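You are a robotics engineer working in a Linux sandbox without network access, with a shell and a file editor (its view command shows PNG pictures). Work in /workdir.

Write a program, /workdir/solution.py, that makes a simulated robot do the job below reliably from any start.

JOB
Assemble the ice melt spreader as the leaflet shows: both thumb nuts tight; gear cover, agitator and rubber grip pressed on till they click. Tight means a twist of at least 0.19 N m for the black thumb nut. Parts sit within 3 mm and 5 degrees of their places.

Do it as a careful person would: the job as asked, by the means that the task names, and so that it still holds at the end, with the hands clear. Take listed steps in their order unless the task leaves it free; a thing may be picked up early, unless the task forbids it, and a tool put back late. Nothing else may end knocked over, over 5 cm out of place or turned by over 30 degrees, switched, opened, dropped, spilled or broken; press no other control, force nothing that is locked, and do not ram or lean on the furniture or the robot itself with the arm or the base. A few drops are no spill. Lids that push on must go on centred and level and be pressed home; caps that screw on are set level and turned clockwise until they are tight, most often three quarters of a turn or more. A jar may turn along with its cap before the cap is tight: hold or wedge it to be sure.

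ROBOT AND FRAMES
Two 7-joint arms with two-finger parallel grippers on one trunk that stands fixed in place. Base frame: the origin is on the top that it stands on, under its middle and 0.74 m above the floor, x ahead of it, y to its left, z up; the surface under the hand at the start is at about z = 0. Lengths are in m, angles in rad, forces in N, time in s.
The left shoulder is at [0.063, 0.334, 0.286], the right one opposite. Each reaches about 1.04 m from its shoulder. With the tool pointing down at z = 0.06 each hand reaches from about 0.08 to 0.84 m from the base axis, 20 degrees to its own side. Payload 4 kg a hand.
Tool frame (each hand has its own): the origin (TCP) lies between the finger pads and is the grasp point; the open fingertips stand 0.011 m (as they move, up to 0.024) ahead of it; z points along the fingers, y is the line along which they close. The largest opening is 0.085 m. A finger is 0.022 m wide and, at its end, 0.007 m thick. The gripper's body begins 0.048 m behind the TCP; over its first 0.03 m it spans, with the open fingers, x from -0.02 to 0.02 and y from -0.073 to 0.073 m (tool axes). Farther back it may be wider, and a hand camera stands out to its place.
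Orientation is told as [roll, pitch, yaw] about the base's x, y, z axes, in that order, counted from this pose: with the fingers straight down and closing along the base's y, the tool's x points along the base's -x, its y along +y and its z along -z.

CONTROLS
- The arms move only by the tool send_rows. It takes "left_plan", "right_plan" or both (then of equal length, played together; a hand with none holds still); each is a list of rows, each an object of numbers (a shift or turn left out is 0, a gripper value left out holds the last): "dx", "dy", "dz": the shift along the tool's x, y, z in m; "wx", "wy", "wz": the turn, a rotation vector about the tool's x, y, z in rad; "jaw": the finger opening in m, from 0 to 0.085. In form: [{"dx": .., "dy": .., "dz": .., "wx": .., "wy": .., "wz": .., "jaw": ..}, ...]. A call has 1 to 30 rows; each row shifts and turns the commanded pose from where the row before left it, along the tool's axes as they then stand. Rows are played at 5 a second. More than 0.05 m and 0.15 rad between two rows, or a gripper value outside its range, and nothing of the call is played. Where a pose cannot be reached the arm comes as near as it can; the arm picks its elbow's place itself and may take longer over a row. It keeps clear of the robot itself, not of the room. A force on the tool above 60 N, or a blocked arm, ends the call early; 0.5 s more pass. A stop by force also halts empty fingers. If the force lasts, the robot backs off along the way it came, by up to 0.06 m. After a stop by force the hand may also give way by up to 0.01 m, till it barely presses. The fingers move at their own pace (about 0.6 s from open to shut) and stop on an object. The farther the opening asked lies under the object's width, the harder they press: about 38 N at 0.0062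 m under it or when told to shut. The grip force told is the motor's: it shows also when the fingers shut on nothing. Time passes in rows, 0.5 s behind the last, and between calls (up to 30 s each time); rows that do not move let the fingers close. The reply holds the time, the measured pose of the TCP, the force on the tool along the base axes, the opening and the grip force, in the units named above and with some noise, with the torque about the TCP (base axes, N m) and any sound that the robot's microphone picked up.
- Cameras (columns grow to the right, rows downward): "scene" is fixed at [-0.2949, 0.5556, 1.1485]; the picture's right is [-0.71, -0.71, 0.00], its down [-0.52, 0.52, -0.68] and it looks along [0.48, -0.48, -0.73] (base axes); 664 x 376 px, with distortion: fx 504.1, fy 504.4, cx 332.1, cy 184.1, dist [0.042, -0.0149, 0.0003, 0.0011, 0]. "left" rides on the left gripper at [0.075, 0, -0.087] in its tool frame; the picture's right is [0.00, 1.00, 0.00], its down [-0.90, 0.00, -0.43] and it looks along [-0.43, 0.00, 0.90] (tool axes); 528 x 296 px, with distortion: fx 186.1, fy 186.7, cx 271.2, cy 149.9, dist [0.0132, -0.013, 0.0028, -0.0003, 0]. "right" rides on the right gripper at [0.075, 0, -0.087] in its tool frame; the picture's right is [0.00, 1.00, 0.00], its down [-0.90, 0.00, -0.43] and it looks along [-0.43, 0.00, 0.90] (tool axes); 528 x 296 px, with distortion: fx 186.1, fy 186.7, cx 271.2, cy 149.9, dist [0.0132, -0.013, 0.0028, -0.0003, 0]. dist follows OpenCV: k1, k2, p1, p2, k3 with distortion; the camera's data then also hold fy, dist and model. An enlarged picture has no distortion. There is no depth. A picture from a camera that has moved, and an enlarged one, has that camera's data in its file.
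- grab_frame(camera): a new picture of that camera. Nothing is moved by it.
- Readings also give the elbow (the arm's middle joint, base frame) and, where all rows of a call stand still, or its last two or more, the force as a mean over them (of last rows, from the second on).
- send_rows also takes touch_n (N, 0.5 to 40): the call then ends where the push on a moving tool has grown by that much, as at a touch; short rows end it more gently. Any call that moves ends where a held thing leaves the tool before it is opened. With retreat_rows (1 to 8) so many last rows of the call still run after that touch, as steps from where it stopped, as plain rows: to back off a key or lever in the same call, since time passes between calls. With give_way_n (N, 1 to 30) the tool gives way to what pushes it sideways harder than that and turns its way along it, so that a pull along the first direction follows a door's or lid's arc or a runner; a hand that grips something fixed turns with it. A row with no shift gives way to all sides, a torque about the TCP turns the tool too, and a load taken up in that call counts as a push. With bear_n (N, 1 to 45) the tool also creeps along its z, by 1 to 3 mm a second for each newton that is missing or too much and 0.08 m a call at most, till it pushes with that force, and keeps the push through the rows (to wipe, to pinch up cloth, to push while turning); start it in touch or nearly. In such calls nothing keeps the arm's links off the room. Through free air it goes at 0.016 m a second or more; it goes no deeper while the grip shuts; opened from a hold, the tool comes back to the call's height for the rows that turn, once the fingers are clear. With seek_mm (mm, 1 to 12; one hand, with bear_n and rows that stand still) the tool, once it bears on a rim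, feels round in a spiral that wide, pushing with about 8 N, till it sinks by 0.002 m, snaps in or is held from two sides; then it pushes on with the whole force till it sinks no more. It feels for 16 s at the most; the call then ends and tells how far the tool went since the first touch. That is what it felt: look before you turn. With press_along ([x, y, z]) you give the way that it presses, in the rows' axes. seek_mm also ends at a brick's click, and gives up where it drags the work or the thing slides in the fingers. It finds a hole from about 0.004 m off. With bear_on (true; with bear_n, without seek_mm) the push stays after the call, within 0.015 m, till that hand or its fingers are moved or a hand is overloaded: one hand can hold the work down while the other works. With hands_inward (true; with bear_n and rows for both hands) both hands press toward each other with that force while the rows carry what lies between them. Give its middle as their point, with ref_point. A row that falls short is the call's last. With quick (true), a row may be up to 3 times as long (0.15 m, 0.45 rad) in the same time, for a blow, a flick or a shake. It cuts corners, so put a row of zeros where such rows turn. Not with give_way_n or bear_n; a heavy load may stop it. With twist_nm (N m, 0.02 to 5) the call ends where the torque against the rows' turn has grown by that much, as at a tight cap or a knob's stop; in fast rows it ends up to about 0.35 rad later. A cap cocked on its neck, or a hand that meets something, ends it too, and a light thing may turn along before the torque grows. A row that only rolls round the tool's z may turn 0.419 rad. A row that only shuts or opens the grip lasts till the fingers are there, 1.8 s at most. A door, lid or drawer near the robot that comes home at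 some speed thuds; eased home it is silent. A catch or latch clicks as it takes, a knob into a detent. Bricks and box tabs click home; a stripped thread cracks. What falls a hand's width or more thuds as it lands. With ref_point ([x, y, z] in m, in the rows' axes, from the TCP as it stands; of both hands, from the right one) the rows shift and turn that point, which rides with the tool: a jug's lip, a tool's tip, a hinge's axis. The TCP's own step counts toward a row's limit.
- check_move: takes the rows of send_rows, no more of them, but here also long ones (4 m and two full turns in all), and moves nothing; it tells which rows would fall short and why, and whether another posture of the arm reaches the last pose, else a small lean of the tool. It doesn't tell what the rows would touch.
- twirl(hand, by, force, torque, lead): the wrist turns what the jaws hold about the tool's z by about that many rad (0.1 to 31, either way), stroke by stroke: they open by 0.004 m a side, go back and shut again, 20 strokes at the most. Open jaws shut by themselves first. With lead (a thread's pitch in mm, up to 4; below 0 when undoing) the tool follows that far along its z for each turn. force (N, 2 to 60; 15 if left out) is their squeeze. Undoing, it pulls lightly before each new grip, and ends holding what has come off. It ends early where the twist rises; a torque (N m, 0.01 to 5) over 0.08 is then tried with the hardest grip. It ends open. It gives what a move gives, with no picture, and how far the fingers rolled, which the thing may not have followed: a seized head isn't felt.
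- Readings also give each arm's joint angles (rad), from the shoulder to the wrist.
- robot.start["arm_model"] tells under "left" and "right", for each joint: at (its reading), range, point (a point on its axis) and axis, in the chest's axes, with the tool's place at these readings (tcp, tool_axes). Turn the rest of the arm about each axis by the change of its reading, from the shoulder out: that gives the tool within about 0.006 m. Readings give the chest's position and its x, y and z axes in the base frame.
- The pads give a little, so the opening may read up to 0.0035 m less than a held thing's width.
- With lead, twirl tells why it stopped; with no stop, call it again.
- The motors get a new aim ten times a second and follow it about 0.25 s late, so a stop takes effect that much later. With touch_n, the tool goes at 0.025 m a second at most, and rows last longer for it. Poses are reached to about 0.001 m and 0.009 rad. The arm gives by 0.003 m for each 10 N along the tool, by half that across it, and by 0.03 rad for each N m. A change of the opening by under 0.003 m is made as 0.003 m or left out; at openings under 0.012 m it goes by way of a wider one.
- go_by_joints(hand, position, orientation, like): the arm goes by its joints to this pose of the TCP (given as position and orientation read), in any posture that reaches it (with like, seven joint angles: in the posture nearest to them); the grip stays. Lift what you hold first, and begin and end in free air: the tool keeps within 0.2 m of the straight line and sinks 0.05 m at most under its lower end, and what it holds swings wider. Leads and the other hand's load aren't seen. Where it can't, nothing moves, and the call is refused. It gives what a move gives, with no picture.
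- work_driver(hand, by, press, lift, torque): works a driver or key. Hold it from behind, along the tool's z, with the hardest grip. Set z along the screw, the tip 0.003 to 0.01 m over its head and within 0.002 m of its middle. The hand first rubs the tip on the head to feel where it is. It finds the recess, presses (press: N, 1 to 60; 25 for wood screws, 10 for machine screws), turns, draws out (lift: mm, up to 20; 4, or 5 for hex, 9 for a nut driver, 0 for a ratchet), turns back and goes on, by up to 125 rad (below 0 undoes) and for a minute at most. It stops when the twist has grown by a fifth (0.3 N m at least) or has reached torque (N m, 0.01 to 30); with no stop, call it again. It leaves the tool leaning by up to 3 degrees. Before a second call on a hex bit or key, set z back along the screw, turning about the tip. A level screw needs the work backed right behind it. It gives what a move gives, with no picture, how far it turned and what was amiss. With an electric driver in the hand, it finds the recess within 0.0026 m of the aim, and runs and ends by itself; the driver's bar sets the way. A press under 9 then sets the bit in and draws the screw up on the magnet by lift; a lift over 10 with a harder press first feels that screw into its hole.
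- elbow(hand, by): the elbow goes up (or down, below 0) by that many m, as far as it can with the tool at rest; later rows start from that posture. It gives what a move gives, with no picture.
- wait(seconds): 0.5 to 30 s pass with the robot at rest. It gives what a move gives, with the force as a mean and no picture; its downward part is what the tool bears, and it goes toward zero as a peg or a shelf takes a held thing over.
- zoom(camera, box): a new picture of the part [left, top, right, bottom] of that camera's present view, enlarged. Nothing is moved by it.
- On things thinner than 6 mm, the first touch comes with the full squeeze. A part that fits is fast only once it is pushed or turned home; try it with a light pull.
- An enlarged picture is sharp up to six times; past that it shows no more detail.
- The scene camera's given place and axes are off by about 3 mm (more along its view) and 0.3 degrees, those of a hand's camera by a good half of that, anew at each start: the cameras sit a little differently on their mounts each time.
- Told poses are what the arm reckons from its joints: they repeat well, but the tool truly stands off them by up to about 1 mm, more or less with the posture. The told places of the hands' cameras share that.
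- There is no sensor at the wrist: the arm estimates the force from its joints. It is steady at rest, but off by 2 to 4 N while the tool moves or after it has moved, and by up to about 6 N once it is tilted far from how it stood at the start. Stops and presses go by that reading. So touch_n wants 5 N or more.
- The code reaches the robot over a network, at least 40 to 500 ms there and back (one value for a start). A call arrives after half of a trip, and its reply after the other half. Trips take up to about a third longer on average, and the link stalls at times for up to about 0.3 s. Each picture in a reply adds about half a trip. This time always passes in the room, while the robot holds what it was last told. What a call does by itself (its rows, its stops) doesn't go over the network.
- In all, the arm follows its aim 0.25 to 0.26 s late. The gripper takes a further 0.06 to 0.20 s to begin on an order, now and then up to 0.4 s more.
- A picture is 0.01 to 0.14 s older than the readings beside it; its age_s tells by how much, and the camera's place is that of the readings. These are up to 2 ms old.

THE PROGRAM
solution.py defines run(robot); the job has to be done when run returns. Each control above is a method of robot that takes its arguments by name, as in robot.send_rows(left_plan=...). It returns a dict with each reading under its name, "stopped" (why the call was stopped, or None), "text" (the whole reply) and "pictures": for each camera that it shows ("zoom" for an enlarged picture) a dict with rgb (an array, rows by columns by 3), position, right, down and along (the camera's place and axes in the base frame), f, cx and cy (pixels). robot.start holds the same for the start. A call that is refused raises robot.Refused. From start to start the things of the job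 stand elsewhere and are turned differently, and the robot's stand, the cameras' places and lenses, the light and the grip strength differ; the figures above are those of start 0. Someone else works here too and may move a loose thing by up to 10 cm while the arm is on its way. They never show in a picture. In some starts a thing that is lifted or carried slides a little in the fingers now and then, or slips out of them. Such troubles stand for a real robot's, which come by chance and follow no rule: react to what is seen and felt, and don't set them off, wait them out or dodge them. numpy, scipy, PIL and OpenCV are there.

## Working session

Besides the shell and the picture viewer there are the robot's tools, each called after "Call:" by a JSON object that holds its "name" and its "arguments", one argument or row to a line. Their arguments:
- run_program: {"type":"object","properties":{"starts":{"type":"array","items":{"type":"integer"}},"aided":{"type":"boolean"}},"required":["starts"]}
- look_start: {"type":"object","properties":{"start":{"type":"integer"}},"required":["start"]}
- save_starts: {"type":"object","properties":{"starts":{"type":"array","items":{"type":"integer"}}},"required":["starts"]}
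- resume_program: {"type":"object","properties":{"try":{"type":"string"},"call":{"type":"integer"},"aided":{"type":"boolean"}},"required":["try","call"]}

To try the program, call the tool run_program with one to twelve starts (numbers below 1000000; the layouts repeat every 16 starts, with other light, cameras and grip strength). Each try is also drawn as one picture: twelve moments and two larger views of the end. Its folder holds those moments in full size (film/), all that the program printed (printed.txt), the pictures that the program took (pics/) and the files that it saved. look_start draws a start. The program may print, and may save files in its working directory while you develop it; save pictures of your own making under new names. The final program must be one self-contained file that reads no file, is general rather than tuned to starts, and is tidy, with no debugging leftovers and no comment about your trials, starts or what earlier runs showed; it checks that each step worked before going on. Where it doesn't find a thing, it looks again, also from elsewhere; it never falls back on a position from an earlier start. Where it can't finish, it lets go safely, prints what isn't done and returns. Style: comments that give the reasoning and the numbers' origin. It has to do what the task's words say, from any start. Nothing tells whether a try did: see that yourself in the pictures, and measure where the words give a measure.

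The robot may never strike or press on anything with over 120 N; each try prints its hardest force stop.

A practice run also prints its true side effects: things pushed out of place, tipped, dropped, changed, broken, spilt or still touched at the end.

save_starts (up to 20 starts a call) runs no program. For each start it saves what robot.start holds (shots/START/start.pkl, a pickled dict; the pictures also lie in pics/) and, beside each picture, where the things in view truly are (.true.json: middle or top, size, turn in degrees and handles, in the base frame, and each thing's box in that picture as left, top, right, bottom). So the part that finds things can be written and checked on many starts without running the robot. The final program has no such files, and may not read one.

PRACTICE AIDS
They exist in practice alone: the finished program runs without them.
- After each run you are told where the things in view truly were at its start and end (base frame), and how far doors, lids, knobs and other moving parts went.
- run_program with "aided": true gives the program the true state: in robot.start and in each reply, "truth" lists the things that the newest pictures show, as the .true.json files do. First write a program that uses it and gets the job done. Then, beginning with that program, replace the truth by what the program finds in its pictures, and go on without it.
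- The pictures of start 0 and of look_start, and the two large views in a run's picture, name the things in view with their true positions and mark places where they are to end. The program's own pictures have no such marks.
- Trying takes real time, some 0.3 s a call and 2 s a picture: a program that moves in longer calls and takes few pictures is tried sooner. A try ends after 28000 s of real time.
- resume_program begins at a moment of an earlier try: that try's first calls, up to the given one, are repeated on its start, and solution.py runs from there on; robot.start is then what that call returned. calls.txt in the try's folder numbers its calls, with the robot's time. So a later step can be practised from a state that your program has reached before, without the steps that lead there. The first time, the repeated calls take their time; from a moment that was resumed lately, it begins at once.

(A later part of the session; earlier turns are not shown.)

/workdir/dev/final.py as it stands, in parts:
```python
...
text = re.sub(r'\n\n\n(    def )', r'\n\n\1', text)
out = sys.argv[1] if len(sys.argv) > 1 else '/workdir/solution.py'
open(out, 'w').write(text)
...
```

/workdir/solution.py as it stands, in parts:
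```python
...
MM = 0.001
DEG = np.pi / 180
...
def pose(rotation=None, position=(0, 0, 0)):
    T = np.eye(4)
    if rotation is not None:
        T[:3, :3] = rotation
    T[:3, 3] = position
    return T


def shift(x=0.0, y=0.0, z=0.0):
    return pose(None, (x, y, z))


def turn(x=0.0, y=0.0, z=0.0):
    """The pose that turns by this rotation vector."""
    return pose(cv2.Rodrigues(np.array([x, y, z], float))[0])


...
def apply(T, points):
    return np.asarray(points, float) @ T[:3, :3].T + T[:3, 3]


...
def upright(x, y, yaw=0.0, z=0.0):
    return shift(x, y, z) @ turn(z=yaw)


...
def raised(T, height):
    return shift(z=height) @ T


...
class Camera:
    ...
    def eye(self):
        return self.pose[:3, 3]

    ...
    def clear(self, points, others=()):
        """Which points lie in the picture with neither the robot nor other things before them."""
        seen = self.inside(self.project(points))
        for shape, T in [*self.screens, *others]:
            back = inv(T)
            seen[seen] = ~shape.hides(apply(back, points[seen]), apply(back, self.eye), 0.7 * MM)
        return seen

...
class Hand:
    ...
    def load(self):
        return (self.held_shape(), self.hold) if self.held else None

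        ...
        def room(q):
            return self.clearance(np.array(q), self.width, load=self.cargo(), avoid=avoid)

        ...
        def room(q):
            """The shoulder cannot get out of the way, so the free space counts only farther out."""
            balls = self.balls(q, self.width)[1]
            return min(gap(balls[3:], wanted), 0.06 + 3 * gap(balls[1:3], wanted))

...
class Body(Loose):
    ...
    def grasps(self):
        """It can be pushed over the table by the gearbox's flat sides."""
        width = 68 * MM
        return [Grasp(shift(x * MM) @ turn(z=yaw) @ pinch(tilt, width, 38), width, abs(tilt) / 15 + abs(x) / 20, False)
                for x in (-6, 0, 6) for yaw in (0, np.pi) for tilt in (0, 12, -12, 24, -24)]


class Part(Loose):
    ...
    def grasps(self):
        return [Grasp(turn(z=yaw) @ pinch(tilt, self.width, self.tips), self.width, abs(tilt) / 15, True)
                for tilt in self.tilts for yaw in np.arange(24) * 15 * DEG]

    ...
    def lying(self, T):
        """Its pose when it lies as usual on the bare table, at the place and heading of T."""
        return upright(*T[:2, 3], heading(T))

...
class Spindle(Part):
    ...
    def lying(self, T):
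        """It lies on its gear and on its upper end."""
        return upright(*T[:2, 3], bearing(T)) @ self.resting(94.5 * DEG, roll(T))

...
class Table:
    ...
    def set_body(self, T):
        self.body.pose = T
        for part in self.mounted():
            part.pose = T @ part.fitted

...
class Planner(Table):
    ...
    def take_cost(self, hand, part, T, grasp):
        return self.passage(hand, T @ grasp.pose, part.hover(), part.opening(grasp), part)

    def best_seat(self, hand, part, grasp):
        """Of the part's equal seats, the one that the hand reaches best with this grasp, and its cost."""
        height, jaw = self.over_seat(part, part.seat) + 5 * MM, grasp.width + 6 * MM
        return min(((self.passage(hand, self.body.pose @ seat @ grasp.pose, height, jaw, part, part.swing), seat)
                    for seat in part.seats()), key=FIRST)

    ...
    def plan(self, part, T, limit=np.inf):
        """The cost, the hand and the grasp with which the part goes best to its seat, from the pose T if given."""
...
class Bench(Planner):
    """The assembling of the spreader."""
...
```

```bash
cd /workdir && cat > /tmp/pl.py <<'E'
import pickle,json
exec(open('/workdir/solution.py').read())
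class R: pass
R.start=pickle.load(open('/workdir/shots/445/start.pkl','rb'))
b=Bench(R)
def put(t,c,yaw,T0=np.eye(4)):
    T=turn(z=yaw*DEG)@T0; m=apply(T,t.middle); t.pose=shift(c[0]-m[0],c[1]-m[1])@T; t.lost=False
b.leaflet.pose=upright(0.671+0.025,-0.313,4*DEG); b.room.wall=b.leaflet.pose@shift(0.12)
b.body.lost=False
for p in b.parts[:5]: p.fitted=p.seat; p.lost=False
b.set_body(upright(0.289,-0.3005,2*DEG))
P=b.parts
put(P[6],(0.21,-0.035),0); put(P[7],(0.371,-0.019),0); put(P[8],(0.492,-0.208),0); put(P[10],(0.576,-0.663),0); put(P[11],(0.28,-0.572),0)
P[9].pose=P[9].lying(upright(0.423,-0.45,0)@turn(y=90*DEG)); P[9].lost=False
nut=P[5]
for dz,tilt in ((0,0),(3,0),(3,1.3),(3,-1.3),(3,3),(5,0)):
    nut.lost=False; nut.fitted=raised(nut.seat,dz*MM)@turn(x=tilt*DEG); nut.pose=b.body.pose@nut.fitted
    b.passages.clear()
    c,h,g=b.plan(nut,nut.pose)
    print(dz,tilt,round(c,2),h and h.name, 'seat only',[round(min(b.best_seat(h,nut,g)[0] for g in nut.grasps() if g.fits),2) for h in b.hands],
          'take',[round(min(b.take_cost(h,nut,nut.pose,g) for g in nut.grasps() if g.fits),2) for h in b.hands])
E
python3 /tmp/pl.py; grep -n "^class Room" -A32 solution.py
```

```text
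0 0 2.62 left seat only [np.float64(1.76), inf] take [np.float64(1.72), inf]
3 0 2.45 left seat only [np.float64(1.76), inf] take [np.float64(1.38), inf]
3 1.3 inf None seat only [np.float64(1.76), inf] take [inf, inf]
3 -1.3 2.31 left seat only [np.float64(1.76), inf] take [np.float64(1.1), inf]
3 3 inf None seat only [np.float64(1.76), inf] take [inf, inf]
5 0 2.33 left seat only [np.float64(1.76), inf] take [np.float64(1.16), inf]
820:class Room:
821-    """All that the hands must keep off."""
822-
823-    def __init__(self):
824-        self.things = []
825-        self.wall = None        # a pose on the table's far edge whose x axis points into the wall
826-
827-    def clearance(self, balls, skip=()):
828-        """The least free space around these balls, less each obstacle's margin; 0.05 m at most."""
829-        centres, radii = balls[:, :3], balls[:, 3]
830-        # Only the fingertips have any business near the table.
831-        least = min(0.05, np.min(centres[:, 2] - radii - 0.2 * (radii - 4 * MM)))
832-        if self.wall is not None:
833-            # A shelf juts out from the wall to 0.11 m before the table's edge, from 0.55 m up.
834-            # The wall's direction is taken from the leaflet, which stands askew by up to 5 degrees;
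835-            # the 2 cm of free air on all long ways cover part of that doubt.
836-            local = apply(inv(self.wall), centres)
837-            ahead = -local[:, 0] - np.maximum(0.08 * np.abs(local[:, 1]) - 0.02, 0)
838-            before, below = ahead - 0.115, 0.54 - centres[:, 2]
839-            shelf = np.hypot(np.maximum(before, 0), np.maximum(below, 0)) + np.minimum(np.maximum(before, below), 0)
840-            least = min(least, np.min(np.minimum(ahead + 0.01, shelf) - radii))
841-        for thing in self.things:
842-            if thing.pose is None or thing in skip:
843-                continue
844-            near = np.linalg.norm(centres - thing.centre(), axis=1) - radii - thing.radius - thing.margin < least
845-            if near.any():
846-                gaps = thing.shape.distance(apply(inv(thing.pose), centres[near])) - radii[near]
847-                least = min(least, gaps.min() - thing.margin)
848-        return least
849-
850-
851-def gap(a, b):
852-    """The least distance between two sets of balls."""
```

```bash
cd /workdir && grep -n "def measure" -A22 src/i_steps.py | grep -n DEV; grep -n "def screw_down" -A28 src/i_steps.py | grep DEV; grep -n "def install" -A52 src/i_steps.py | grep DEV; grep -h -B4 -A3 "twists" runs/101_start397/log.txt | cut -c1-170 | head -24
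```

```text
12:306-        note('check', share, T, goal, views, part.shape, others, axes=self.body.pose)  # DEV
330-            say(f"twirled {str(stopped)[:40]} h {height / MM:.1f} q {f1(hand.q, 1, 2)}")  # DEV
493-        say(f'checked {f1(offset)} rot {f1(turned, 1 / DEG)}')  # DEV
  [382] t738 l send_rows  p 240.2 -341.0 142.8 F -2 3 4 Tz 0.07 w 26.0  
  [383] t739 l send_rows  p 240.3 -341.0 142.7 F -3 0 2 Tz 0.14 w 26.0  
  [384] t740 l send_rows  p 240.6 -341.6 142.7 F -2 -0 1 Tz 0.12 w 26.0  
  [385] t740 l send_rows  p 240.6 -341.8 142.5 F -2 -2 4 Tz 0.08 w 25.6  
grip 36 idle -0.13 twists 0.20 0.27 0.25 Fz 4
  [386] t742 l send_rows  p 240.3 -341.8 142.5 F -2 -2 1 Tz -0.05 w 25.2  
  [387] t743 l send_rows  p 241.1 -341.4 143.2 F -1 2 0 Tz -0.05 w 39.2  
  [388] t744 l send_rows  p 240.9 -341.5 142.9 F -1 0 -0 Tz -0.04 w 39.2  
--
  [497] t1070 l send_rows  p 342.2 -256.2 143.4 F 0 1 4 Tz 0.21 w 25.2  
  [498] t1071 l send_rows  p 342.0 -256.1 143.3 F 1 -2 3 Tz 0.24 w 25.6  
  [499] t1072 l send_rows  p 342.1 -256.2 143.2 F 1 -1 3 Tz 0.29 w 25.6  
  [500] t1073 l send_rows  p 341.9 -255.8 143.0 F 1 -1 3 Tz 0.26 w 26.0  
grip 37 idle -0.07 twists 0.18 0.22 0.23 0.11 0.08 0.28 0.31 0.36 Fz 3
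  [501] t1074 l send_rows  p 342.1 -255.6 142.9 F 1 -3 -0 Tz 0.10 w 25.6  
  [502] t1075 l send_rows  p 342.3 -255.9 143.8 F -0 -1 -1 Tz -0.07 w 39.6  
  [503] t1077 l send_rows  p 341.7 -255.4 144.5 F 0 0 0 Tz -0.07 w 39.6  
```

```bash
cd /workdir && md5sum solution.py && wc -l src/*.py && cat src/i_steps.py
```

```text
f9fc8017cab233fe6bd174ec694b59ce  solution.py
    16 src/a_0head.py
   273 src/a_geom.py
   146 src/b_parts.py
   223 src/c_vision.py
   129 src/d_arm.py
   421 src/e_motion.py
   432 src/f_table.py
   388 src/g_search.py
   181 src/h_plan.py
   578 src/i_steps.py
  2787 total


# ---------------------------------------------------------------- taking a part and putting it in

PITCH = 1.25 * MM   # the studs are M8
TIGHT = 0.23        # N m: the 0.19 asked for, and the noise in the mean of three readings


class Bench(Planner):
    """The assembling of the spreader."""

    def __init__(self, robot):
        super().__init__(robot)
        self.busy = self.hands[0]       # the hand that has worked last

    # -- measuring the assembly

    def fit_body(self, views, radius=5 * MM, without=None):
        """Finds the assembly anew in close views. The table's height is free, as each posture errs."""
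        shape, others = self.assembly(without), [(without.shape, without.pose)] if without else []
        freedom = np.array([3 * MM, 3 * MM, 0.5 * MM, 0.002, 0.002, 0.03])
        level = upright(*self.body.pose[:2, 3], heading(self.body.pose))
        # Close pictures may show little more than the part in the hand, and then they prove nothing.
        if support(views, shape, level, others)[1] < 50:
            return
        # It shows three quarters of its edges as a rule. With fewer, it may have been pushed farther.
        share, T = 0, level
        for radius, spins in ((radius, np.array([0, -1, 1]) * radius / 0.1), (30 * MM, np.arange(-8, 9) * 3 * DEG)):
            if share < 0.68:
                found = locate(views, shape, level, freedom, lambda T: T @ shift(z=0.06), radius, spins, others)
                share, T = found if found[0] > share + 0.05 else (share, T)
        note('body', share, T, level, views, shape, others)  # DEV
        latest, count = support(views[-2:], shape, T, others)
        if share < SURE or (count > 50 and latest < SURE):
            self.body.lost = True
            raise Trouble('the spreader body is not where it was')
        # Its posts stand alike both ways round, so till the crank is in, every look has a say in that.
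        self.set_body(self.right_way_round(self.body, shape, views, T, others) if self.parts[1].fitted is None else T)
        if self.body.pose is not T:
            raise Trouble('the spreader body stands the other way round')

    def look_at_body(self, hand, point):
        """A picture of the whole assembly, and a closer one of the place around point."""
        outline = apply(self.body.pose, self.assembly().outline())
        return [hand.look(outline, 5 * MM), hand.look(point, 30 * MM)]

    def fit_spindle(self, views):
        """The spindle stands loose in its bushing, so its lean is measured for itself."""
        spindle = self.parts[0]
        others = [(self.assembly(spindle), self.body.pose)]
        pivot = self.body.pose @ shift(z=30 * MM)
        fits = []
        for x, y in grid(0.05, 0.025)[:, :2] if len(self.mounted()) < 3 else [(0, 0)]:
            guess = nudge(self.body.pose @ spindle.seat, (0, 0, 0, x, y, 0), pivot)
            T = refine(views, spindle.shape, guess, (0.2 * MM, 0.2 * MM, 0.3 * MM, 0.02, 0.02, 0), pivot, others)
            fits.append((support(views, spindle.shape, T, others)[0], T))
        share, T = max(fits, key=lambda fit: fit[0])
        note('spindle', share, T, self.body.pose @ spindle.seat, views, spindle.shape, others, (0, 0, 0.117))  # DEV
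        if share > SURE:
            spindle.pose, spindle.fitted = T, inv(self.body.pose) @ T

    # -- taking

    def fit_part(self, part, views, radius):
        spins = np.array([0, -1, 1]) * radius / 0.08 if part.period or lean(part.pose) > 0.1 else (0.0,)
        others = self.around(part, part.centre())
        T = locate(views, part.shape, part.pose, part.freedom(), part.fit_frame, radius, spins, others)[1]
        note(part.name, support(views, part.shape, T, others)[0], T, part.pose, views, part.shape, others)  # DEV
        if support(views[-1:], part.shape, T, others)[0] < SURE:
            part.lost = True
            raise Trouble(f'the {part.name} is not where it was')
        part.pose = T
        # Closer by, the fingers hide the ends by which a part differs from its look-alike.
        if radius > 10 * MM and part.fitted is None:
            part.pose = self.right_way_round(part, part.shape, views, T, others)
            if part.pose is not T:
                raise Trouble(f'the {part.name} lies the other way round')

    def grip(self, hand, part, grasp):
        """Goes down on a part, looking at it from three heights, and shuts the fingers on it."""
        hand.travel(raised(part.pose @ grasp.pose, part.hover()), [part.pose @ grasp.pose])
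        views = []
        for height, radius in ((part.hover(), 14 * MM), (0.035, 4 * MM), (0.0, 2 * MM)):
            if not views:
                hand.calibrate()
                hand.jaws(part.opening(grasp))
            elif height > 0:
                hand.reach(raised(part.pose @ grasp.pose, height))
            else:
                hand.reach(part.pose @ grasp.pose, step=4 * MM, within=0.8 * MM)
            views = views[-1:] + [hand.look(apply(part.pose, part.outline), radius + 4 * MM)]
            self.fit_part(part, views, radius)
        hand.jaws(max(grasp.width - 9 * MM, 0))
        say(f'width {hand.width / MM:.1f} of {grasp.width / MM:.1f}')  # DEV
        if not hand.jaw + 1.2 * MM < hand.width < grasp.width + 3 * MM:
            part.lost = True
            raise Trouble(f'the {part.name} is not between the fingers')

    def take(self, hand, part, grasp):
        """Grips a part and finds how it sits in the fingers."""
        self.grip(hand, part, grasp)
        # The fingers bring what they grip to their middle, and it still stands as high as before.
        hold = inv(hand.tool) @ part.pose
        part.pose = hand.tool @ shift(y=-(hold @ grasp.pose)[1, 3]) @ hold
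        hand.held, hand.hold, hand.grasp, part.fitted = part, inv(hand.tool) @ part.pose, grasp, None
        views = [hand.look(apply(part.pose, part.outline), 5 * MM).bare()]
        freedom, others = (1 * MM, 1 * MM, 0.1 * MM, 0.01, 0.01, 0.05), self.around(part, part.centre())
        T = refine(views, hand.held_shape(), part.pose, freedom, part.fit_frame(part.pose), others)
        note('gripped', support(views, hand.held_shape(), T, self.around(part, part.centre()))[0], T, part.pose, views, hand.held_shape(), self.around(part, part.centre()), axes=hand.tool)  # DEV
        hand.hold = hand.first_hold = inv(hand.tool) @ T

    def lift(self, hand):
        hand.move(raised(hand.aim, 0.02), step=5 * MM)
        hand.move(raised(hand.aim, HOVER - 0.02))

    def fit_hold(self, hand, views=()):
        """Measures how the part sits in the fingers. One camera cannot tell a shift along its line of
        sight, so the fit keeps to the hold known so far unless the part has plainly slid or swung down."""
        part = hand.held
        hand.settle()
        known, shape = hand.tool @ hand.first_hold, hand.held_shape()
        views = [view.bare() for view in (hand.look(apply(known, part.outline), 10 * MM), *views)]
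        others = [(self.assembly(), self.body.pose)]
        pads = hand.tool @ shift(z=fingertip(hand.width) - 5 * MM)
        frame = shift(*pads[:3, 3])
        freedom = (0.3 * MM, 0.3 * MM, 1.5 * MM, 0.02, 0.02, 0.04)
        down = unit(pads[2, 1] * pads[:3, 1] - UP)
        swings = [nudge(known, (0, 0, 0, 0, angle, 0), pads) for angle in np.arange(-7, 8) * 3 * DEG]
        # Once it has clicked, the agitator turns only with the spindle, so a roll of its hub has to be seen now.
        if isinstance(part, Agitator):
            swings += [known @ turn(z=angle) for angle in np.arange(-12, 13) * 3 * DEG]
        slid = sweep(views[:1], shape, swings, np.arange(-8, 22)[:, None] * MM * down, 1.5 * MM, others)
        fits = [refine(views, shape, T, freedom, frame, others) for _, T in [(0, known)] + slid]
        shares = [support(views, shape, T, others)[0] for T in fits]
        best = int(np.argmax(np.array(shares) + 0.1 * (np.arange(len(fits)) == 0)))
        note('hold' + ' SLID' * (best > 0), shares[best], fits[best], known, views, shape, others, axes=hand.tool)  # DEV
        if shares[best] < SURE:
            raise Askew(f'the {part.name} is askew in the fingers')
        part.pose, hand.hold = fits[best], inv(hand.tool) @ fits[best]
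        if best > 0:
            hand.first_hold = hand.hold

    # -- putting in

    def target(self, part, seat):
        """The point on the assembly that the part meets first."""
        return apply(self.body.pose, seat[:3, 3] + part.guides[0] * UP + 24 * MM * UP * (part.name == 'gear cover'))

    def viewpoint(self, hand, part, seat):
        """A pose near the one over the seat from which the camera sees past the part in the hand."""
        over = raised(self.body.pose @ seat @ inv(hand.hold), self.over_seat(part, seat))
        spot = self.target(part, seat)
        ring = spot + grid(12 * MM, 4 * MM)
        toward = unit((spot - hand.camera(over, hand.width).eye) * (1, 1, 0))
        across = np.cross(UP, toward)
        options = []
        for ahead, side, up in itertools.product((0, 0.02, 0.04, 0.06, 0.08), (0, -0.03, 0.03), (0.005, 0.03, 0.06)):
            T = shift(*(ahead * toward + side * across + up * UP)) @ over
            seen = hand.camera(T, hand.width, hand.load()).clear(ring).mean()
            options.append((0.3 * (1 - seen) + ahead + 1.5 * abs(side) + up, T))
        for _, T in sorted(options, key=lambda option: option[0]):
            q = hand.arm.solve(T, 0.15)
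            if q is not None and hand.clearance(q, hand.width, load=(part, hand.hold)) > 4 * MM:
                return T
        raise Trouble(f'there is no room to look at the place of the {part.name}')

    def bring(self, hand, part, seat):
        """Carries the part to a little above its first guide, measuring both on the way."""
        hand.travel(self.viewpoint(hand, part, seat), [self.body.pose @ seat @ inv(hand.hold)])
        self.fit_hold(hand)
        if not part.usable(hand.hold):
            raise Askew(f'the {part.name} has slid in the fingers')
        views = self.look_at_body(hand, self.target(part, seat))
        self.fit_body(views, 12 * MM)
        if part.on_spindle:
            self.fit_spindle(views)
        hand.reach(raised(self.body.pose @ seat @ inv(hand.hold), self.over_seat(part, seat)))
        if self.over_seat(part, seat) > part.guides[0] + 0.03:
            hand.reach(raised(self.body.pose @ seat @ inv(hand.hold), part.guides[0] + 0.02))
        views += self.look_at_body(hand, self.target(part, seat))
        self.fit_body(views, 2 * MM)
        if part.on_spindle:
            self.fit_spindle(views)

    def sight(self, hand):
        """Measures the assembly and the part in the same pictures, so that the camera's errors drop out."""
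        part = hand.held
        hand.settle()
        views = [hand.look(apply(self.body.pose, self.assembly().outline()), 5 * MM),
                 hand.look(apply(part.pose, part.outline), 20 * MM)]
        self.fit_body(views, 2 * MM)
        self.fit_hold(hand, views)

    def height(self, hand, seat):
        """How far the part in the hand is above its seat."""
        return hand.held.pose[2, 3] - (self.body.pose @ seat)[2, 3]

    def lower(self, hand, depth, force=6, step=1.5 * MM):
        """Goes down by depth or till the part touches. Tells whether it touched."""
        return bool(hand.move(raised(hand.aim, -depth), step=step, touch_n=force)['stopped'])

    def goal(self, part, seat, guide):
        """The part's pose where it meets this guide; the first may be the top of the leaning spindle."""
        T = raised(self.body.pose @ seat, guide)
        if part.on_spindle and guide == part.guides[0]:
            T[:2, 3] = apply(self.parts[0].pose, (0, 0, 117 * MM))[:2]
        return T

    def show(self, hand, part, seat, guide, label):  # DEV
        G = self.goal(part, seat, guide); B = self.body.pose[:3, :3]  # DEV
        say(f'{label} h {self.height(hand, seat) / MM:.1f} off {f1(((part.pose - G)[:3, 3] @ B)[:2])} rot {f1(rotvec(part.pose @ inv(G)) @ B, 1 / DEG)}')  # DEV

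    def pass_guide(self, hand, part, seat, guide):
        """Brings the part past a guide. Where it lands on it, it is lifted and tried a little aside."""
        for attempt, aside in enumerate(part.asides(guide)):
            goal = self.goal(part, seat, guide) @ shift(*aside)
            hand.reach(raised(goal, 2.5 * MM) @ inv(hand.hold), step=3 * MM, point=hand.hold[:3, 3], within=0.4 * MM)
            self.lower(hand, 2.5 * MM + part.dip, force=6 + 2 * (attempt > 1), step=0.8 * MM)
            self.show(hand, part, seat, guide, f'  {guide / MM:.0f} ' + ('touch' if hand.reply['stopped'] else 'free'))  # DEV
            through = guide - part.dip + 2 * MM
            # A nut does not slip over its stud: its thread starts at the very top.
            if isinstance(part, Nut):
                return
            # The fingers squeeze the grip's mouth oval, so it wants a firm push once the post's tip is in it.
            if isinstance(part, Grip) and self.height(hand, seat) < guide - 0.7 * MM:
                self.lower(hand, 12 * MM, force=13, step=0.8 * MM)
                self.show(hand, part, seat, guide, f'  {guide / MM:.0f} firm')  # DEV
            # The crank is held so far from its collars that it swivels in the fingers before a touch is felt.
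            if isinstance(part, Crank) or (attempt % 3 == 0 and self.height(hand, seat) >= through):
                self.sight(hand)
                self.show(hand, part, seat, guide, '  seen')  # DEV
            if self.height(hand, seat) < through:
                return
        part.lead = 0.0     # it may be the wrong way round after all
        raise Trouble(f'the {part.name} does not go on')

    def hook_on(self, hand, cover, seat):
        """The cover's skirt has 0.3 mm of play on the gearbox, less than the arm can aim. So it is tipped
        by 3 degrees, its low corner is hooked over the gearbox's and drawn against it, which lines the two
        up, and then it is swung level."""
        for side in (-1, 1) * 3:
            out = unit(np.array([-1.0, side, 0]))       # the crank's gear keeps the spindle from leaning to +x
            tip = turn(*np.cross(UP, out) * 3 * DEG)
            # Heights and offsets in mm: over the corner, 0.8 mm past its top, drawn in, and level.
            way = (11, 1.7, tip), (5.2, 1.7, tip), (5.2, -1, tip), (1.5, -1, np.eye(4))
            start, *moves = (raised(self.body.pose @ seat, height * MM) @ shift(*out * aside * MM) @ T @ inv(hand.hold)
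                             for height, aside, T in way)
            hand.reach(start, step=3 * MM, point=hand.hold[:3, 3], within=0.5 * MM, force=18)
            for T in moves:
< truncated lines 263-303 >
...        hand.jaws(hand.width + 7 * MM)
        hand.move(raised(hand.aim, 0.01), step=5 * MM)
        hand.move(raised(hand.aim, 0.05))
        return felt

    def measure(self, hand, part, seat, sure=SURE):
        """Finds a part that has been let go at or somewhat above its seat. Gives its offset from that."""
        views = self.look_at_body(hand, part.centre())
        self.fit_body(views, without=part)
        others, goal = [(self.assembly(part), self.body.pose)], self.body.pose @ seat
        spins = [spun(goal, angle, goal[:3, 3]) for angle in np.arange(-3, 4) * 4 * DEG * part.stands]
        heights = np.arange(0, part.guides[0] + 3 * MM, MM)[:, None] * UP
        guesses = sweep(views, part.shape, spins, heights, 1.5 * MM, others, 2)
        fits = [refine(views, part.shape, T, (0.7 * MM, 0.7 * MM, 2 * MM, 0.03, 0.03, 0.1), part.fit_frame(T), others)
                for T in [goal, *part.misses(goal), *(guess for _, guess in guesses)]]
        share, T = max(((support(views, part.shape, T, others)[0] + 0.03 * (T is fits[0]), T) for T in fits), key=FIRST)
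        note('check', share, T, goal, views, part.shape, others, axes=self.body.pose)  # DEV
        if share < sure:
            part.fall()
            raise Trouble(f'the {part.name} is not at its place')
        part.pose, part.fitted, part.lost, part.fallen = T, inv(self.body.pose) @ T, False, False
        return (T - goal)[:3, 3], rotvec(T @ inv(goal))

    # -- the thumb nuts

    def screw_down(self, hand, nut):
        """Runs the nut down its stud, some six turns, and tightens it."""
        first = heading(hand.aim @ DOWN) + nut.swing
        for _ in range(8):
            # One short stroke at a time keeps the elbow and the camera within the room that was planned for.
            for _ in range(6):
                stroke = hand.room_to_roll(wrap(heading(hand.aim @ DOWN) - first) + 2 * nut.swing)
                # With this light squeeze the fingers slip on a seated nut before they could turn the body along.
                reply = hand.call('twirl', hand=hand.name, by=stroke, force=12, torque=0.08, lead=PITCH / MM)
                stopped, hand.aim = reply['stopped'], hand.tool
                hand.jaws(nut.width + 14 * MM)
                hand.move(hand.aim @ turn(z=wrap(heading(hand.aim @ DOWN) - first)))
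                if stopped:
                    break
            height = self.measure(hand, nut, nut.seat)[0][2]
            say(f"twirled {str(stopped)[:40]} h {height / MM:.1f} q {f1(hand.q, 1, 2)}")  # DEV
            if height > nut.guides[0] + 2 * MM:
                raise Trouble(f'the {nut.name} has not caught its thread')
            nut.fitted = raised(nut.seat, max(height, 0))       # its thread keeps it straight
            x, y, z = apply(self.body.pose, nut.fitted[:3, 3])
            hand.room_to_roll(2 * nut.swing)
            hand.reach(upright(x, y, first, z) @ pinch(0, nut.width, nut.tips + 1), within=0.6 * MM)
            if height < (4 * MM if stopped else 0.5 * MM) and self.tighten(hand, nut):
                return
        raise Trouble(f'the {nut.name} does not get tight')

    def tighten(self, hand, nut):
        """Turns the nut on with the hardest grip, and tells whether the twist has reached TIGHT.

        Only its weight holds the body. It stands up to brisk strokes of 0.4 N m while its far end rests on
        the table, so the hand bears down by 3 mm and leans by 2 degrees toward that end. The twist is read at
        rest after each stroke, as it is too noisy while the arm moves; by then it has eased, so it errs low."""

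        def stroke():
            hand.move(hand.aim @ turn(z=0.099))
            return hand.twist

        idle, twists = np.mean([stroke() for _ in range(6)]), []
        hand.jaws(0)
        if hand.width < nut.width - 5 * MM:
            raise Trouble(f'the {nut.name} is not between the fingers')
        across = np.cross(UP, unit((self.body.pose[:3, 3] - nut.centre()) * (1, 1, 0)))
        bearing_down = nudge(np.eye(4), (0, 0, -3 * MM, *across * 2 * DEG), shift(*nut.centre()))
        hand.move(bearing_down @ hand.aim, step=1.5 * MM)
        # Weak fingers slip and bite again on each of the nut's 12 lobes, every five strokes. After eight
        # the body is looked at again, since it may have turned along after all.
        while len(twists) < 8 and np.sum(twists[-3:]) < 3 * TIGHT:
            twists.append(stroke() - idle)
        stroke()        # one more, for good measure
        say(f'grip {hand.reply[hand.name + "_finger_force"]:.0f} idle {idle:.2f} twists', f1(twists, 1, 2), f'Fz {hand.force[2]:.0f}')  # DEV
        hand.move(inv(bearing_down) @ hand.aim, step=1.5 * MM)
        hand.jaws(nut.width + 14 * MM)
        hand.move(hand.aim @ turn(z=-0.099 * len(twists)))
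        return np.sum(twists[-3:]) >= 3 * TIGHT

    # -- the whole job

    def set_down(self, hand, T):
        """Puts the part in the hand down on the table at the pose T."""
        part, planned = hand.held, T @ inv(hand.hold)
        hand.travel(raised(planned, HOVER), [planned])
        with contextlib.suppress(Askew):
            self.fit_hold(hand)
        # The hand makes up for a swing of the part only if it has room; else the part tips as it touches down.
        goal = T @ inv(hand.hold)
        if hand.line_clearance([hand.aim, raised(goal, 15 * MM), goal], hand.width + 16 * MM) < 0:
            goal = raised(planned, max(-apply(planned @ hand.hold, part.corners)[:, 2].min(), 0))
        hand.reach(raised(goal, 15 * MM))
        self.lower(hand, 30 * MM)
        tipped = part.tipped(part.pose)
        part.pose, hand.held = part.lying(part.pose), None
        hand.jaws(hand.width + 16 * MM)
        hand.move(raised(hand.aim, HOVER))
        # On its side it may roll or tip, and a part that has been righted may yet be upside down.
        if part.fallen or tipped > 8 * DEG:
            part.fall()
            self.rise(hand)

    def drag(self, part):
        """Draws a part out of a corner that leaves no room for the fingers, with their shut tips set on its top."""
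        hand, T, way = self.dragging(part)
        say(f'== {part.name}: dragged by {hand.name}, tilt {lean(T @ DOWN) / DEG:.0f} way {f1(way)}')  # DEV
        self.busy, before = hand, part.centre()
        hand.travel(raised(T, HOVER), [T])
        hand.calibrate()
        self.fit_part(part, [hand.look(apply(part.pose, part.outline), 18 * MM)], 14 * MM)
        T = shift(*part.centre() - before) @ T
        part.pose = shift(*way) @ part.pose
        part.fall()
        hand.jaws(0)
        hand.reach(raised(T, 8 * MM))
        if self.lower(hand, 16 * MM):
            hand.move(shift(*way) @ hand.aim, step=3 * MM, bear_n=6, press_along=(-hand.tool[2, :3]).tolist())
        hand.move(raised(hand.aim, 0.02), step=5 * MM)
        self.rise(hand)

    def carry(self, part, hand, grasp, T):
        say(f'== {part.name}: carried by {hand.name}, tilts {lean(part.pose @ grasp.pose @ DOWN) / DEG:.0f} {lean(T @ grasp.pose @ DOWN) / DEG:.0f} w {grasp.width / MM:.0f} cost {grasp.cost:.1f} to {f1(T[:2, 3], n=0)} lean {lean(part.pose) / DEG:.0f} -> {lean(T) / DEG:.0f}')  # DEV
        self.busy = hand
        self.take(hand, part, grasp._replace(fits=False))
        self.lift(hand)
        self.set_down(hand, T)

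    def put_aside(self, hand):
        """Frees a hand of its part, on whatever free spot it reaches."""
        part, takes = hand.held, [(0, hand, hand.grasp._replace(pose=inv(hand.hold)))]
        self.passages.clear()
        # If the part has slid up or swung, the fingertips reach the table first, and it is let go just above.
        for rest, height in itertools.product(part.stages(part.pose), (0, 6 * MM, 12 * MM)):
            for options in filter(None, self.put_downs(part, takes, raised(rest, height))):
                return self.set_down(hand, options[0][-1])
        raise Trouble(f'there is no room to put the {part.name} down')

    def push_body(self, hand, grasp, T):
        self.grip(hand, self.body, grasp)
        hand.move(T @ inv(self.body.pose) @ hand.aim, step=4 * MM, touch_n=20)
        self.set_body(hand.tool @ inv(grasp.pose))
        hand.jaws(self.body.opening(grasp))
        self.lift(hand)
        self.fit_body(self.look_at_body(hand, self.body.centre()), 12 * MM)

    def fetch(self, part):
        """Takes a part up with the hand and the grasp that put it in best."""
        for _ in range(4):
            if part.fallen:
                righting = self.righting(part)
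                if righting:
                    self.carry(part, *righting)
                else:
                    self.drag(part)
                self.find([part])
        self.passages.clear()
        cost, hand, grasp = (0, None, None) if part.fallen else self.plan(part, part.pose)
        # Setting a part down and taking it anew is worth it where the hand would lean far.
        awkward = cost > AWKWARD and not part.is_on()
        detour = awkward and (self.detour(part, EASY) or self.detour(part, min(cost - 1, 9)))
        if detour:
            self.carry(part, *detour)
            self.passages.clear()
            cost, hand, grasp = self.plan(part, part.pose)
        if hand is None:
            if part.fitted is None and not self.takes(part, part.pose, part.grasps()):
                self.drag(part)
            raise Trouble(f'no hand can bring the {part.name} to its place')
        say(f'== {part.name}: {hand.name}, tilt {np.degrees(lean(part.pose @ grasp.pose @ DOWN)):.0f} cost {cost:.1f}')  # DEV
        self.busy = hand
        self.take(hand, part, grasp)

    def install(self, part):
        """One attempt at a part, from wherever it is: on the table, in a hand, or not quite in its place."""
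        self.find([self.body])
        # A part that slips right over its seat falls onto it.
        if part.lost and part.fallen and norm((inv(self.body.pose) @ part.pose - part.seat)[:2, 3]) < 10 * MM:
            with contextlib.suppress(Trouble):
                part.pose = self.body.pose @ self.nearest_seat(part)
                self.measure(self.busy, part, self.nearest_seat(part), part.plain)
        self.find([part, self.body])
        push = None if self.body.placed else self.better_stand()
        if push:
            self.busy = push[0]
            self.push_body(*push)
        self.body.placed = True
        was_on = part.is_on()
        if not self.busy.held:
            self.fetch(part)
        hand = self.busy
        cost, seat = self.best_seat(hand, part, hand.grasp)
        if was_on:
            seat = self.nearest_seat(part)
            angle = rotvec(self.body.pose @ seat @ inv(part.pose))[2] if part.period else 0
            hand.move(spun(hand.aim, angle, part.pose[:3, 3]), touch_n=8)
        elif cost == np.inf:
            raise Askew(f'the {part.name} cannot be put in as it is held')
        else:
            self.lift(hand)
            self.put_in(hand, part, seat)
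        felt = self.put_home(hand, part, seat)
        offset, turned = self.measure(hand, part, seat)
        say(f'checked {f1(offset)} rot {f1(turned, 1 / DEG)}')  # DEV
        if part.clicks and not part.clicked:
            raise Trouble(f'the {part.name} has not clicked')
        # Touch tells the height to 2 mm and a look from above to 3 mm, whereas a part that has caught
        # on something stands at least 6 mm too high.
        if not (part.clicked or min(felt, offset[2]) < 3 * MM and offset[2] < 6 * MM and norm(offset[:2]) < 2.5 * MM):
            raise Trouble(f'the {part.name} is not home')
        # Five degrees are allowed. With less it may yet be worth one try to do better, if the hand has room.
        self.passages.clear()
        angle = abs(turned[2]) if part.period else 0
        if angle > 4 * DEG or angle > part.square and not was_on and self.plan(part, part.pose)[1]:
            raise Trouble(f'the {part.name} is turned')
        part.fitted = seat
        if part is self.parts[0]:
            part.set_shape(spindle_shape(faces=()))
        hand.jaws(WIDE)

    def rise(self, hand):
        """Takes a hand straight up out of its work, letting go of all but a part that it carries."""
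        hand.settle()
        hand.aim = hand.tool
        if hand.held and hand.held.clicked:
            hand.held.fitted, hand.held = inv(self.body.pose) @ hand.held.pose, None
        if not hand.held:
            hand.jaws(hand.width + 8 * MM)
        if hand.way_back is not None:
            back, hand.way_back = hand.way_back, None
            hand.move(back, step=0.01, touch_n=15)
        for _ in range(8):
            free = hand.clearance(hand.q, hand.width, load=hand.cargo()) > 0.04 and hand.tool[2, 3] > 0.2
            # The arm stays under the shelf.
            up = raised(hand.aim, 0.04)
            if free or hand.arm.solve(up, 0.05) is None or hand.free_share(inv(hand.aim) @ up, 10 * MM) < 1:
                break
            hand.move(raised(hand.aim, 0.04), step=0.01)
        if not hand.held:
            hand.jaws(WIDE)

    def fit(self, part):
        """Gets a part into its place; after each mishap it goes on from what is then seen."""
        trouble = None
        for attempt in range(12):
            try:
                if trouble:
                    self.rise(self.busy)
                    # Each mishap makes the other hand likelier to be chosen; most of all a way that is barred.
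                    blame = 2 * self.mishaps[self.busy, part] + (1.6 if isinstance(trouble, Refusal) else 0.4)
                    self.mishaps[self.busy, part] = min(blame, 5)
                    if self.busy.held and (isinstance(trouble, Askew) or attempt % 2 == 0 or not self.busy.grasp.fits):
                        self.put_aside(self.busy)
                return self.install(part)
            except MISHAPS as found:
                trouble = found
                print(f'Mishap: {trouble}.')
                log('MISHAP', trouble, traceback.format_exc())  # DEV
        raise trouble

    def withdraw(self):
        """Leaves the hands empty and clear of the work."""
        hand = self.busy
        with contextlib.suppress(*MISHAPS):
            self.rise(hand)
            if hand.held:
                self.put_aside(hand)
        with contextlib.suppress(Trouble):
            if hand.held:
                self.lower(hand, hand.tool[2, 3], step=5 * MM)
                hand.held = None
            self.rise(hand)


def run(robot):
    bench = Bench(robot)
    STATE['bench'] = bench; load_truth(robot)  # DEV
    left = list(bench.parts)
    try:
        bench.find_leaflet()
        bench.search(bench.missing(), apply(bench.leaflet.pose, (-0.35, 0, 0)))
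        while left:
            bench.fit(left[0])
            left.pop(0)
    except MISHAPS as trouble:
        print(f'Given up, as {trouble}. Not fitted: {", ".join(part.name for part in left)}.')
    else:
        print('The spreader is assembled.')
    bench.withdraw()
```

```bash
cd /workdir && sed -n 255,310p src/i_steps.py; cat src/b_parts.py | sed -n 1,10p; grep -n "class Nut" -A48 src/f_table.py; grep -n "def is_on" -A14 src/f_table.py; grep -n "def nearest_seat" -A12 src/*.py
```

```text
            self.sight(hand)
        raise Trouble(f'the {cover.name} does not go on')

    def put_in(self, hand, part, seat):
        """Threads the part over its guides."""
        self.bring(hand, part, seat)
        for guide in part.guides:
            if self.height(hand, seat) > guide + 0.03:
                self.lower(hand, self.height(hand, seat) - guide - 8 * MM, step=3 * MM)
                self.sight(hand)
                self.show(hand, part, seat, guide, '  seen')  # DEV
            if isinstance(part, Cover) and guide == part.guides[1]:
                self.hook_on(hand, part, seat)
            else:
                self.pass_guide(hand, part, seat, guide)

    def put_home(self, hand, part, seat):
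        """Brings the part down onto its seat, presses or screws it fast, and lets go.
        Gives the height above the seat at which it was felt to stop."""
        if self.height(hand, seat) > 0.025:
            hand.move(raised(self.body.pose @ seat, 15 * MM) @ inv(hand.hold), step=3 * MM, touch_n=6)
        if not isinstance(part, Nut):
            self.lower(hand, self.height(hand, seat) + 5 * MM)
            self.show(hand, part, seat, 0, 'seat')  # DEV
        for force in (20, 33, 40) if part.clicks else ():
            if not part.clicked:
                # The way has to last till the force is there: a stretched arm gives by 0.7 mm for each newton.
                self.lower(hand, max(self.height(hand, seat), 0) + force * 0.7 * MM, force)
                hand.move(hand.tool, still=1)
                self.show(hand, part, seat, 0, f"pressed {force} {part.clicked}")  # DEV
        felt = self.height(hand, seat)
        hand.held, part.fitted = None, inv(self.body.pose) @ part.pose
        if isinstance(part, Nut):
            self.screw_down(hand, part)
        else:
            hand.jaws(hand.width + 7 * MM)
        hand.move(raised(hand.aim, 0.01), step=5 * MM)
        hand.move(raised(hand.aim, 0.05))
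        return felt

    def measure(self, hand, part, seat, sure=SURE):
        """Finds a part that has been let go at or somewhat above its seat. Gives its offset from that."""
        views = self.look_at_body(hand, part.centre())
        self.fit_body(views, without=part)
        others, goal = [(self.assembly(part), self.body.pose)], self.body.pose @ seat
        spins = [spun(goal, angle, goal[:3, 3]) for angle in np.arange(-3, 4) * 4 * DEG * part.stands]
        heights = np.arange(0, part.guides[0] + 3 * MM, MM)[:, None] * UP
        guesses = sweep(views, part.shape, spins, heights, 1.5 * MM, others, 2)
        fits = [refine(views, part.shape, T, (0.7 * MM, 0.7 * MM, 2 * MM, 0.03, 0.03, 0.1), part.fit_frame(T), others)
                for T in [goal, *part.misses(goal), *(guess for _, guess in guesses)]]
        share, T = max(((support(views, part.shape, T, others)[0] + 0.03 * (T is fits[0]), T) for T in fits), key=FIRST)
        note('check', share, T, goal, views, part.shape, others, axes=self.body.pose)  # DEV
        if share < sure:
            part.fall()
            raise Trouble(f'the {part.name} is not at its place')
        part.pose, part.fitted, part.lost, part.fallen = T, inv(self.body.pose) @ T, False, False


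# ---------------------------------------------------------------- the parts
# Sizes in millimetres, measured on the parts. The body's origin is on the table under the spindle's
# bushing; its x axis points to the crank. A part that stands has its origin at its foot.

POSTS = [(-52, -40), (-52, 40), (52, -40), (52, 40)]
STUDS = [(-52, -40), (52, 40)]
GRIP_POST = (-104, 0)

293:class Nut(Part):
294-    """The wrist can turn it only if the fingers stand along its axis."""
295-
296-    plain = 0.62        # its knurled rim is no clean edge
297-    swing = 1.2
298-
299-    def grasps(self):
300-        return [grasp._replace(fits=grasp.cost == 0) for grasp in super().grasps()]
301-
302-    def is_on(self):
303-        return self.fitted is not None and self.fitted[2, 3] - self.seat[2, 3] < self.guides[0] + 2 * MM
304-
305-    def hover(self):
306-        """Up on its stud it may stand at the end of the arm's reach."""
307-        return 0.05 if self.is_on() else HOVER
308-
309-    def usable(self, hold):
310-        return lean(hold @ DOWN) < 4 * DEG and norm(hold[:2, 3]) < 2.5 * MM
311-
312-
313-class FlowDisc(Part):
314-    def places(self):
315-        return [round_place(0, 3, 50), round_place(3, 19, 16.6)]
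316-
317-
318-class Agitator(Part):
319-    def places(self):
320-        return [round_place(8, 18, 16.8), flat_place([0], [0], range(1, 8), (1, 0, 0), 44)]
321-
322-
323-class Hopper(Part):
324-    """It is wider than the jaws open, so they pinch the wall of its rim."""
325-
326-    def grasps(self):
327-        return [Grasp(turn(z=yaw) @ shift(y=side * 60.5 * MM) @ pinch(tilt, self.width, self.tips), self.width,
328-                      abs(tilt) / 15, True)
329-                for tilt in self.tilts[:5] for side in (-1, 1) for yaw in np.arange(24) * 15 * DEG]
330-
331-    def places(self):
332-        return [round_place(0, 14, 64)] + [flat_place([0], [60.5], np.arange(62, 80, 1.5), (0, 1, 0), 3, turn(z=a))
333-                                           for a in np.arange(24) * 15 * DEG]
334-
335-
336-class Crank(Part):
337-    """It is taken by the flat sides of its arm: anywhere else the hand would meet the body's posts."""
338-
339-    play = (1.5 * MM, 0.05)
340-    stands = False
341-    dip = 8 * MM        # its collars meet the gearbox's wall first, and its axle the notches 3 mm lower
127:    def is_on(self):
128-        """Whether it is so far on that it is only to be set right, since pulling might lift the body."""
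129-        height = np.inf if self.fitted is None else self.fitted[2, 3] - self.seat[2, 3]
130-        return self.clicked or height < (self.guides[-1] - 1.5 * MM if self.clicks else 5 * MM)
131-
132-    def usable(self, hold):
133-        """Whether it can be put in while it has this pose in the tool frame."""
134-        return True
135-
136-    def grasps(self):
137-        return [Grasp(turn(z=yaw) @ pinch(tilt, self.width, self.tips), self.width, abs(tilt) / 15, True)
138-                for tilt in self.tilts for yaw in np.arange(24) * 15 * DEG]
139-
140-    def seats(self):
141-        """The poses in the body's frame that all count as its seat."""
--
302:    def is_on(self):
303-        return self.fitted is not None and self.fitted[2, 3] - self.seat[2, 3] < self.guides[0] + 2 * MM
304-
305-    def hover(self):
306-        """Up on its stud it may stand at the end of the arm's reach."""
307-        return 0.05 if self.is_on() else HOVER
308-
309-    def usable(self, hold):
310-        return lean(hold @ DOWN) < 4 * DEG and norm(hold[:2, 3]) < 2.5 * MM
311-
312-
313-class FlowDisc(Part):
314-    def places(self):
315-        return [round_place(0, 3, 50), round_place(3, 19, 16.6)]
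316-
src/h_plan.py:51:    def nearest_seat(self, part):
src/h_plan.py-52-        return min(part.seats(), key=lambda seat: norm(rotvec(inv(self.body.pose @ seat) @ part.pose)))
src/h_plan.py-53-
src/h_plan.py-54-    def plan(self, part, T, limit=np.inf):
src/h_plan.py-55-        """The cost, the hand and the grasp with which the part goes best to its seat, from the pose T if given."""
src/h_plan.py-56-        best = (limit, None, None)
src/h_plan.py-57-        for grasp, hand in itertools.product(sorted(part.grasps(), key=lambda grasp: grasp.cost), self.hands):
src/h_plan.py-58-            cost = grasp.cost + self.mishaps[hand, part]
src/h_plan.py-59-            if cost < best[0] and grasp.fits:
src/h_plan.py-60-                cost += 0 if T is None else 0.5 * self.take_cost(hand, part, T, grasp)
src/h_plan.py-61-                if cost < best[0]:
src/h_plan.py-62-                    best = min(best, (cost + self.best_seat(hand, part, grasp)[0], hand, grasp), key=FIRST)
src/h_plan.py-63-        return best
```

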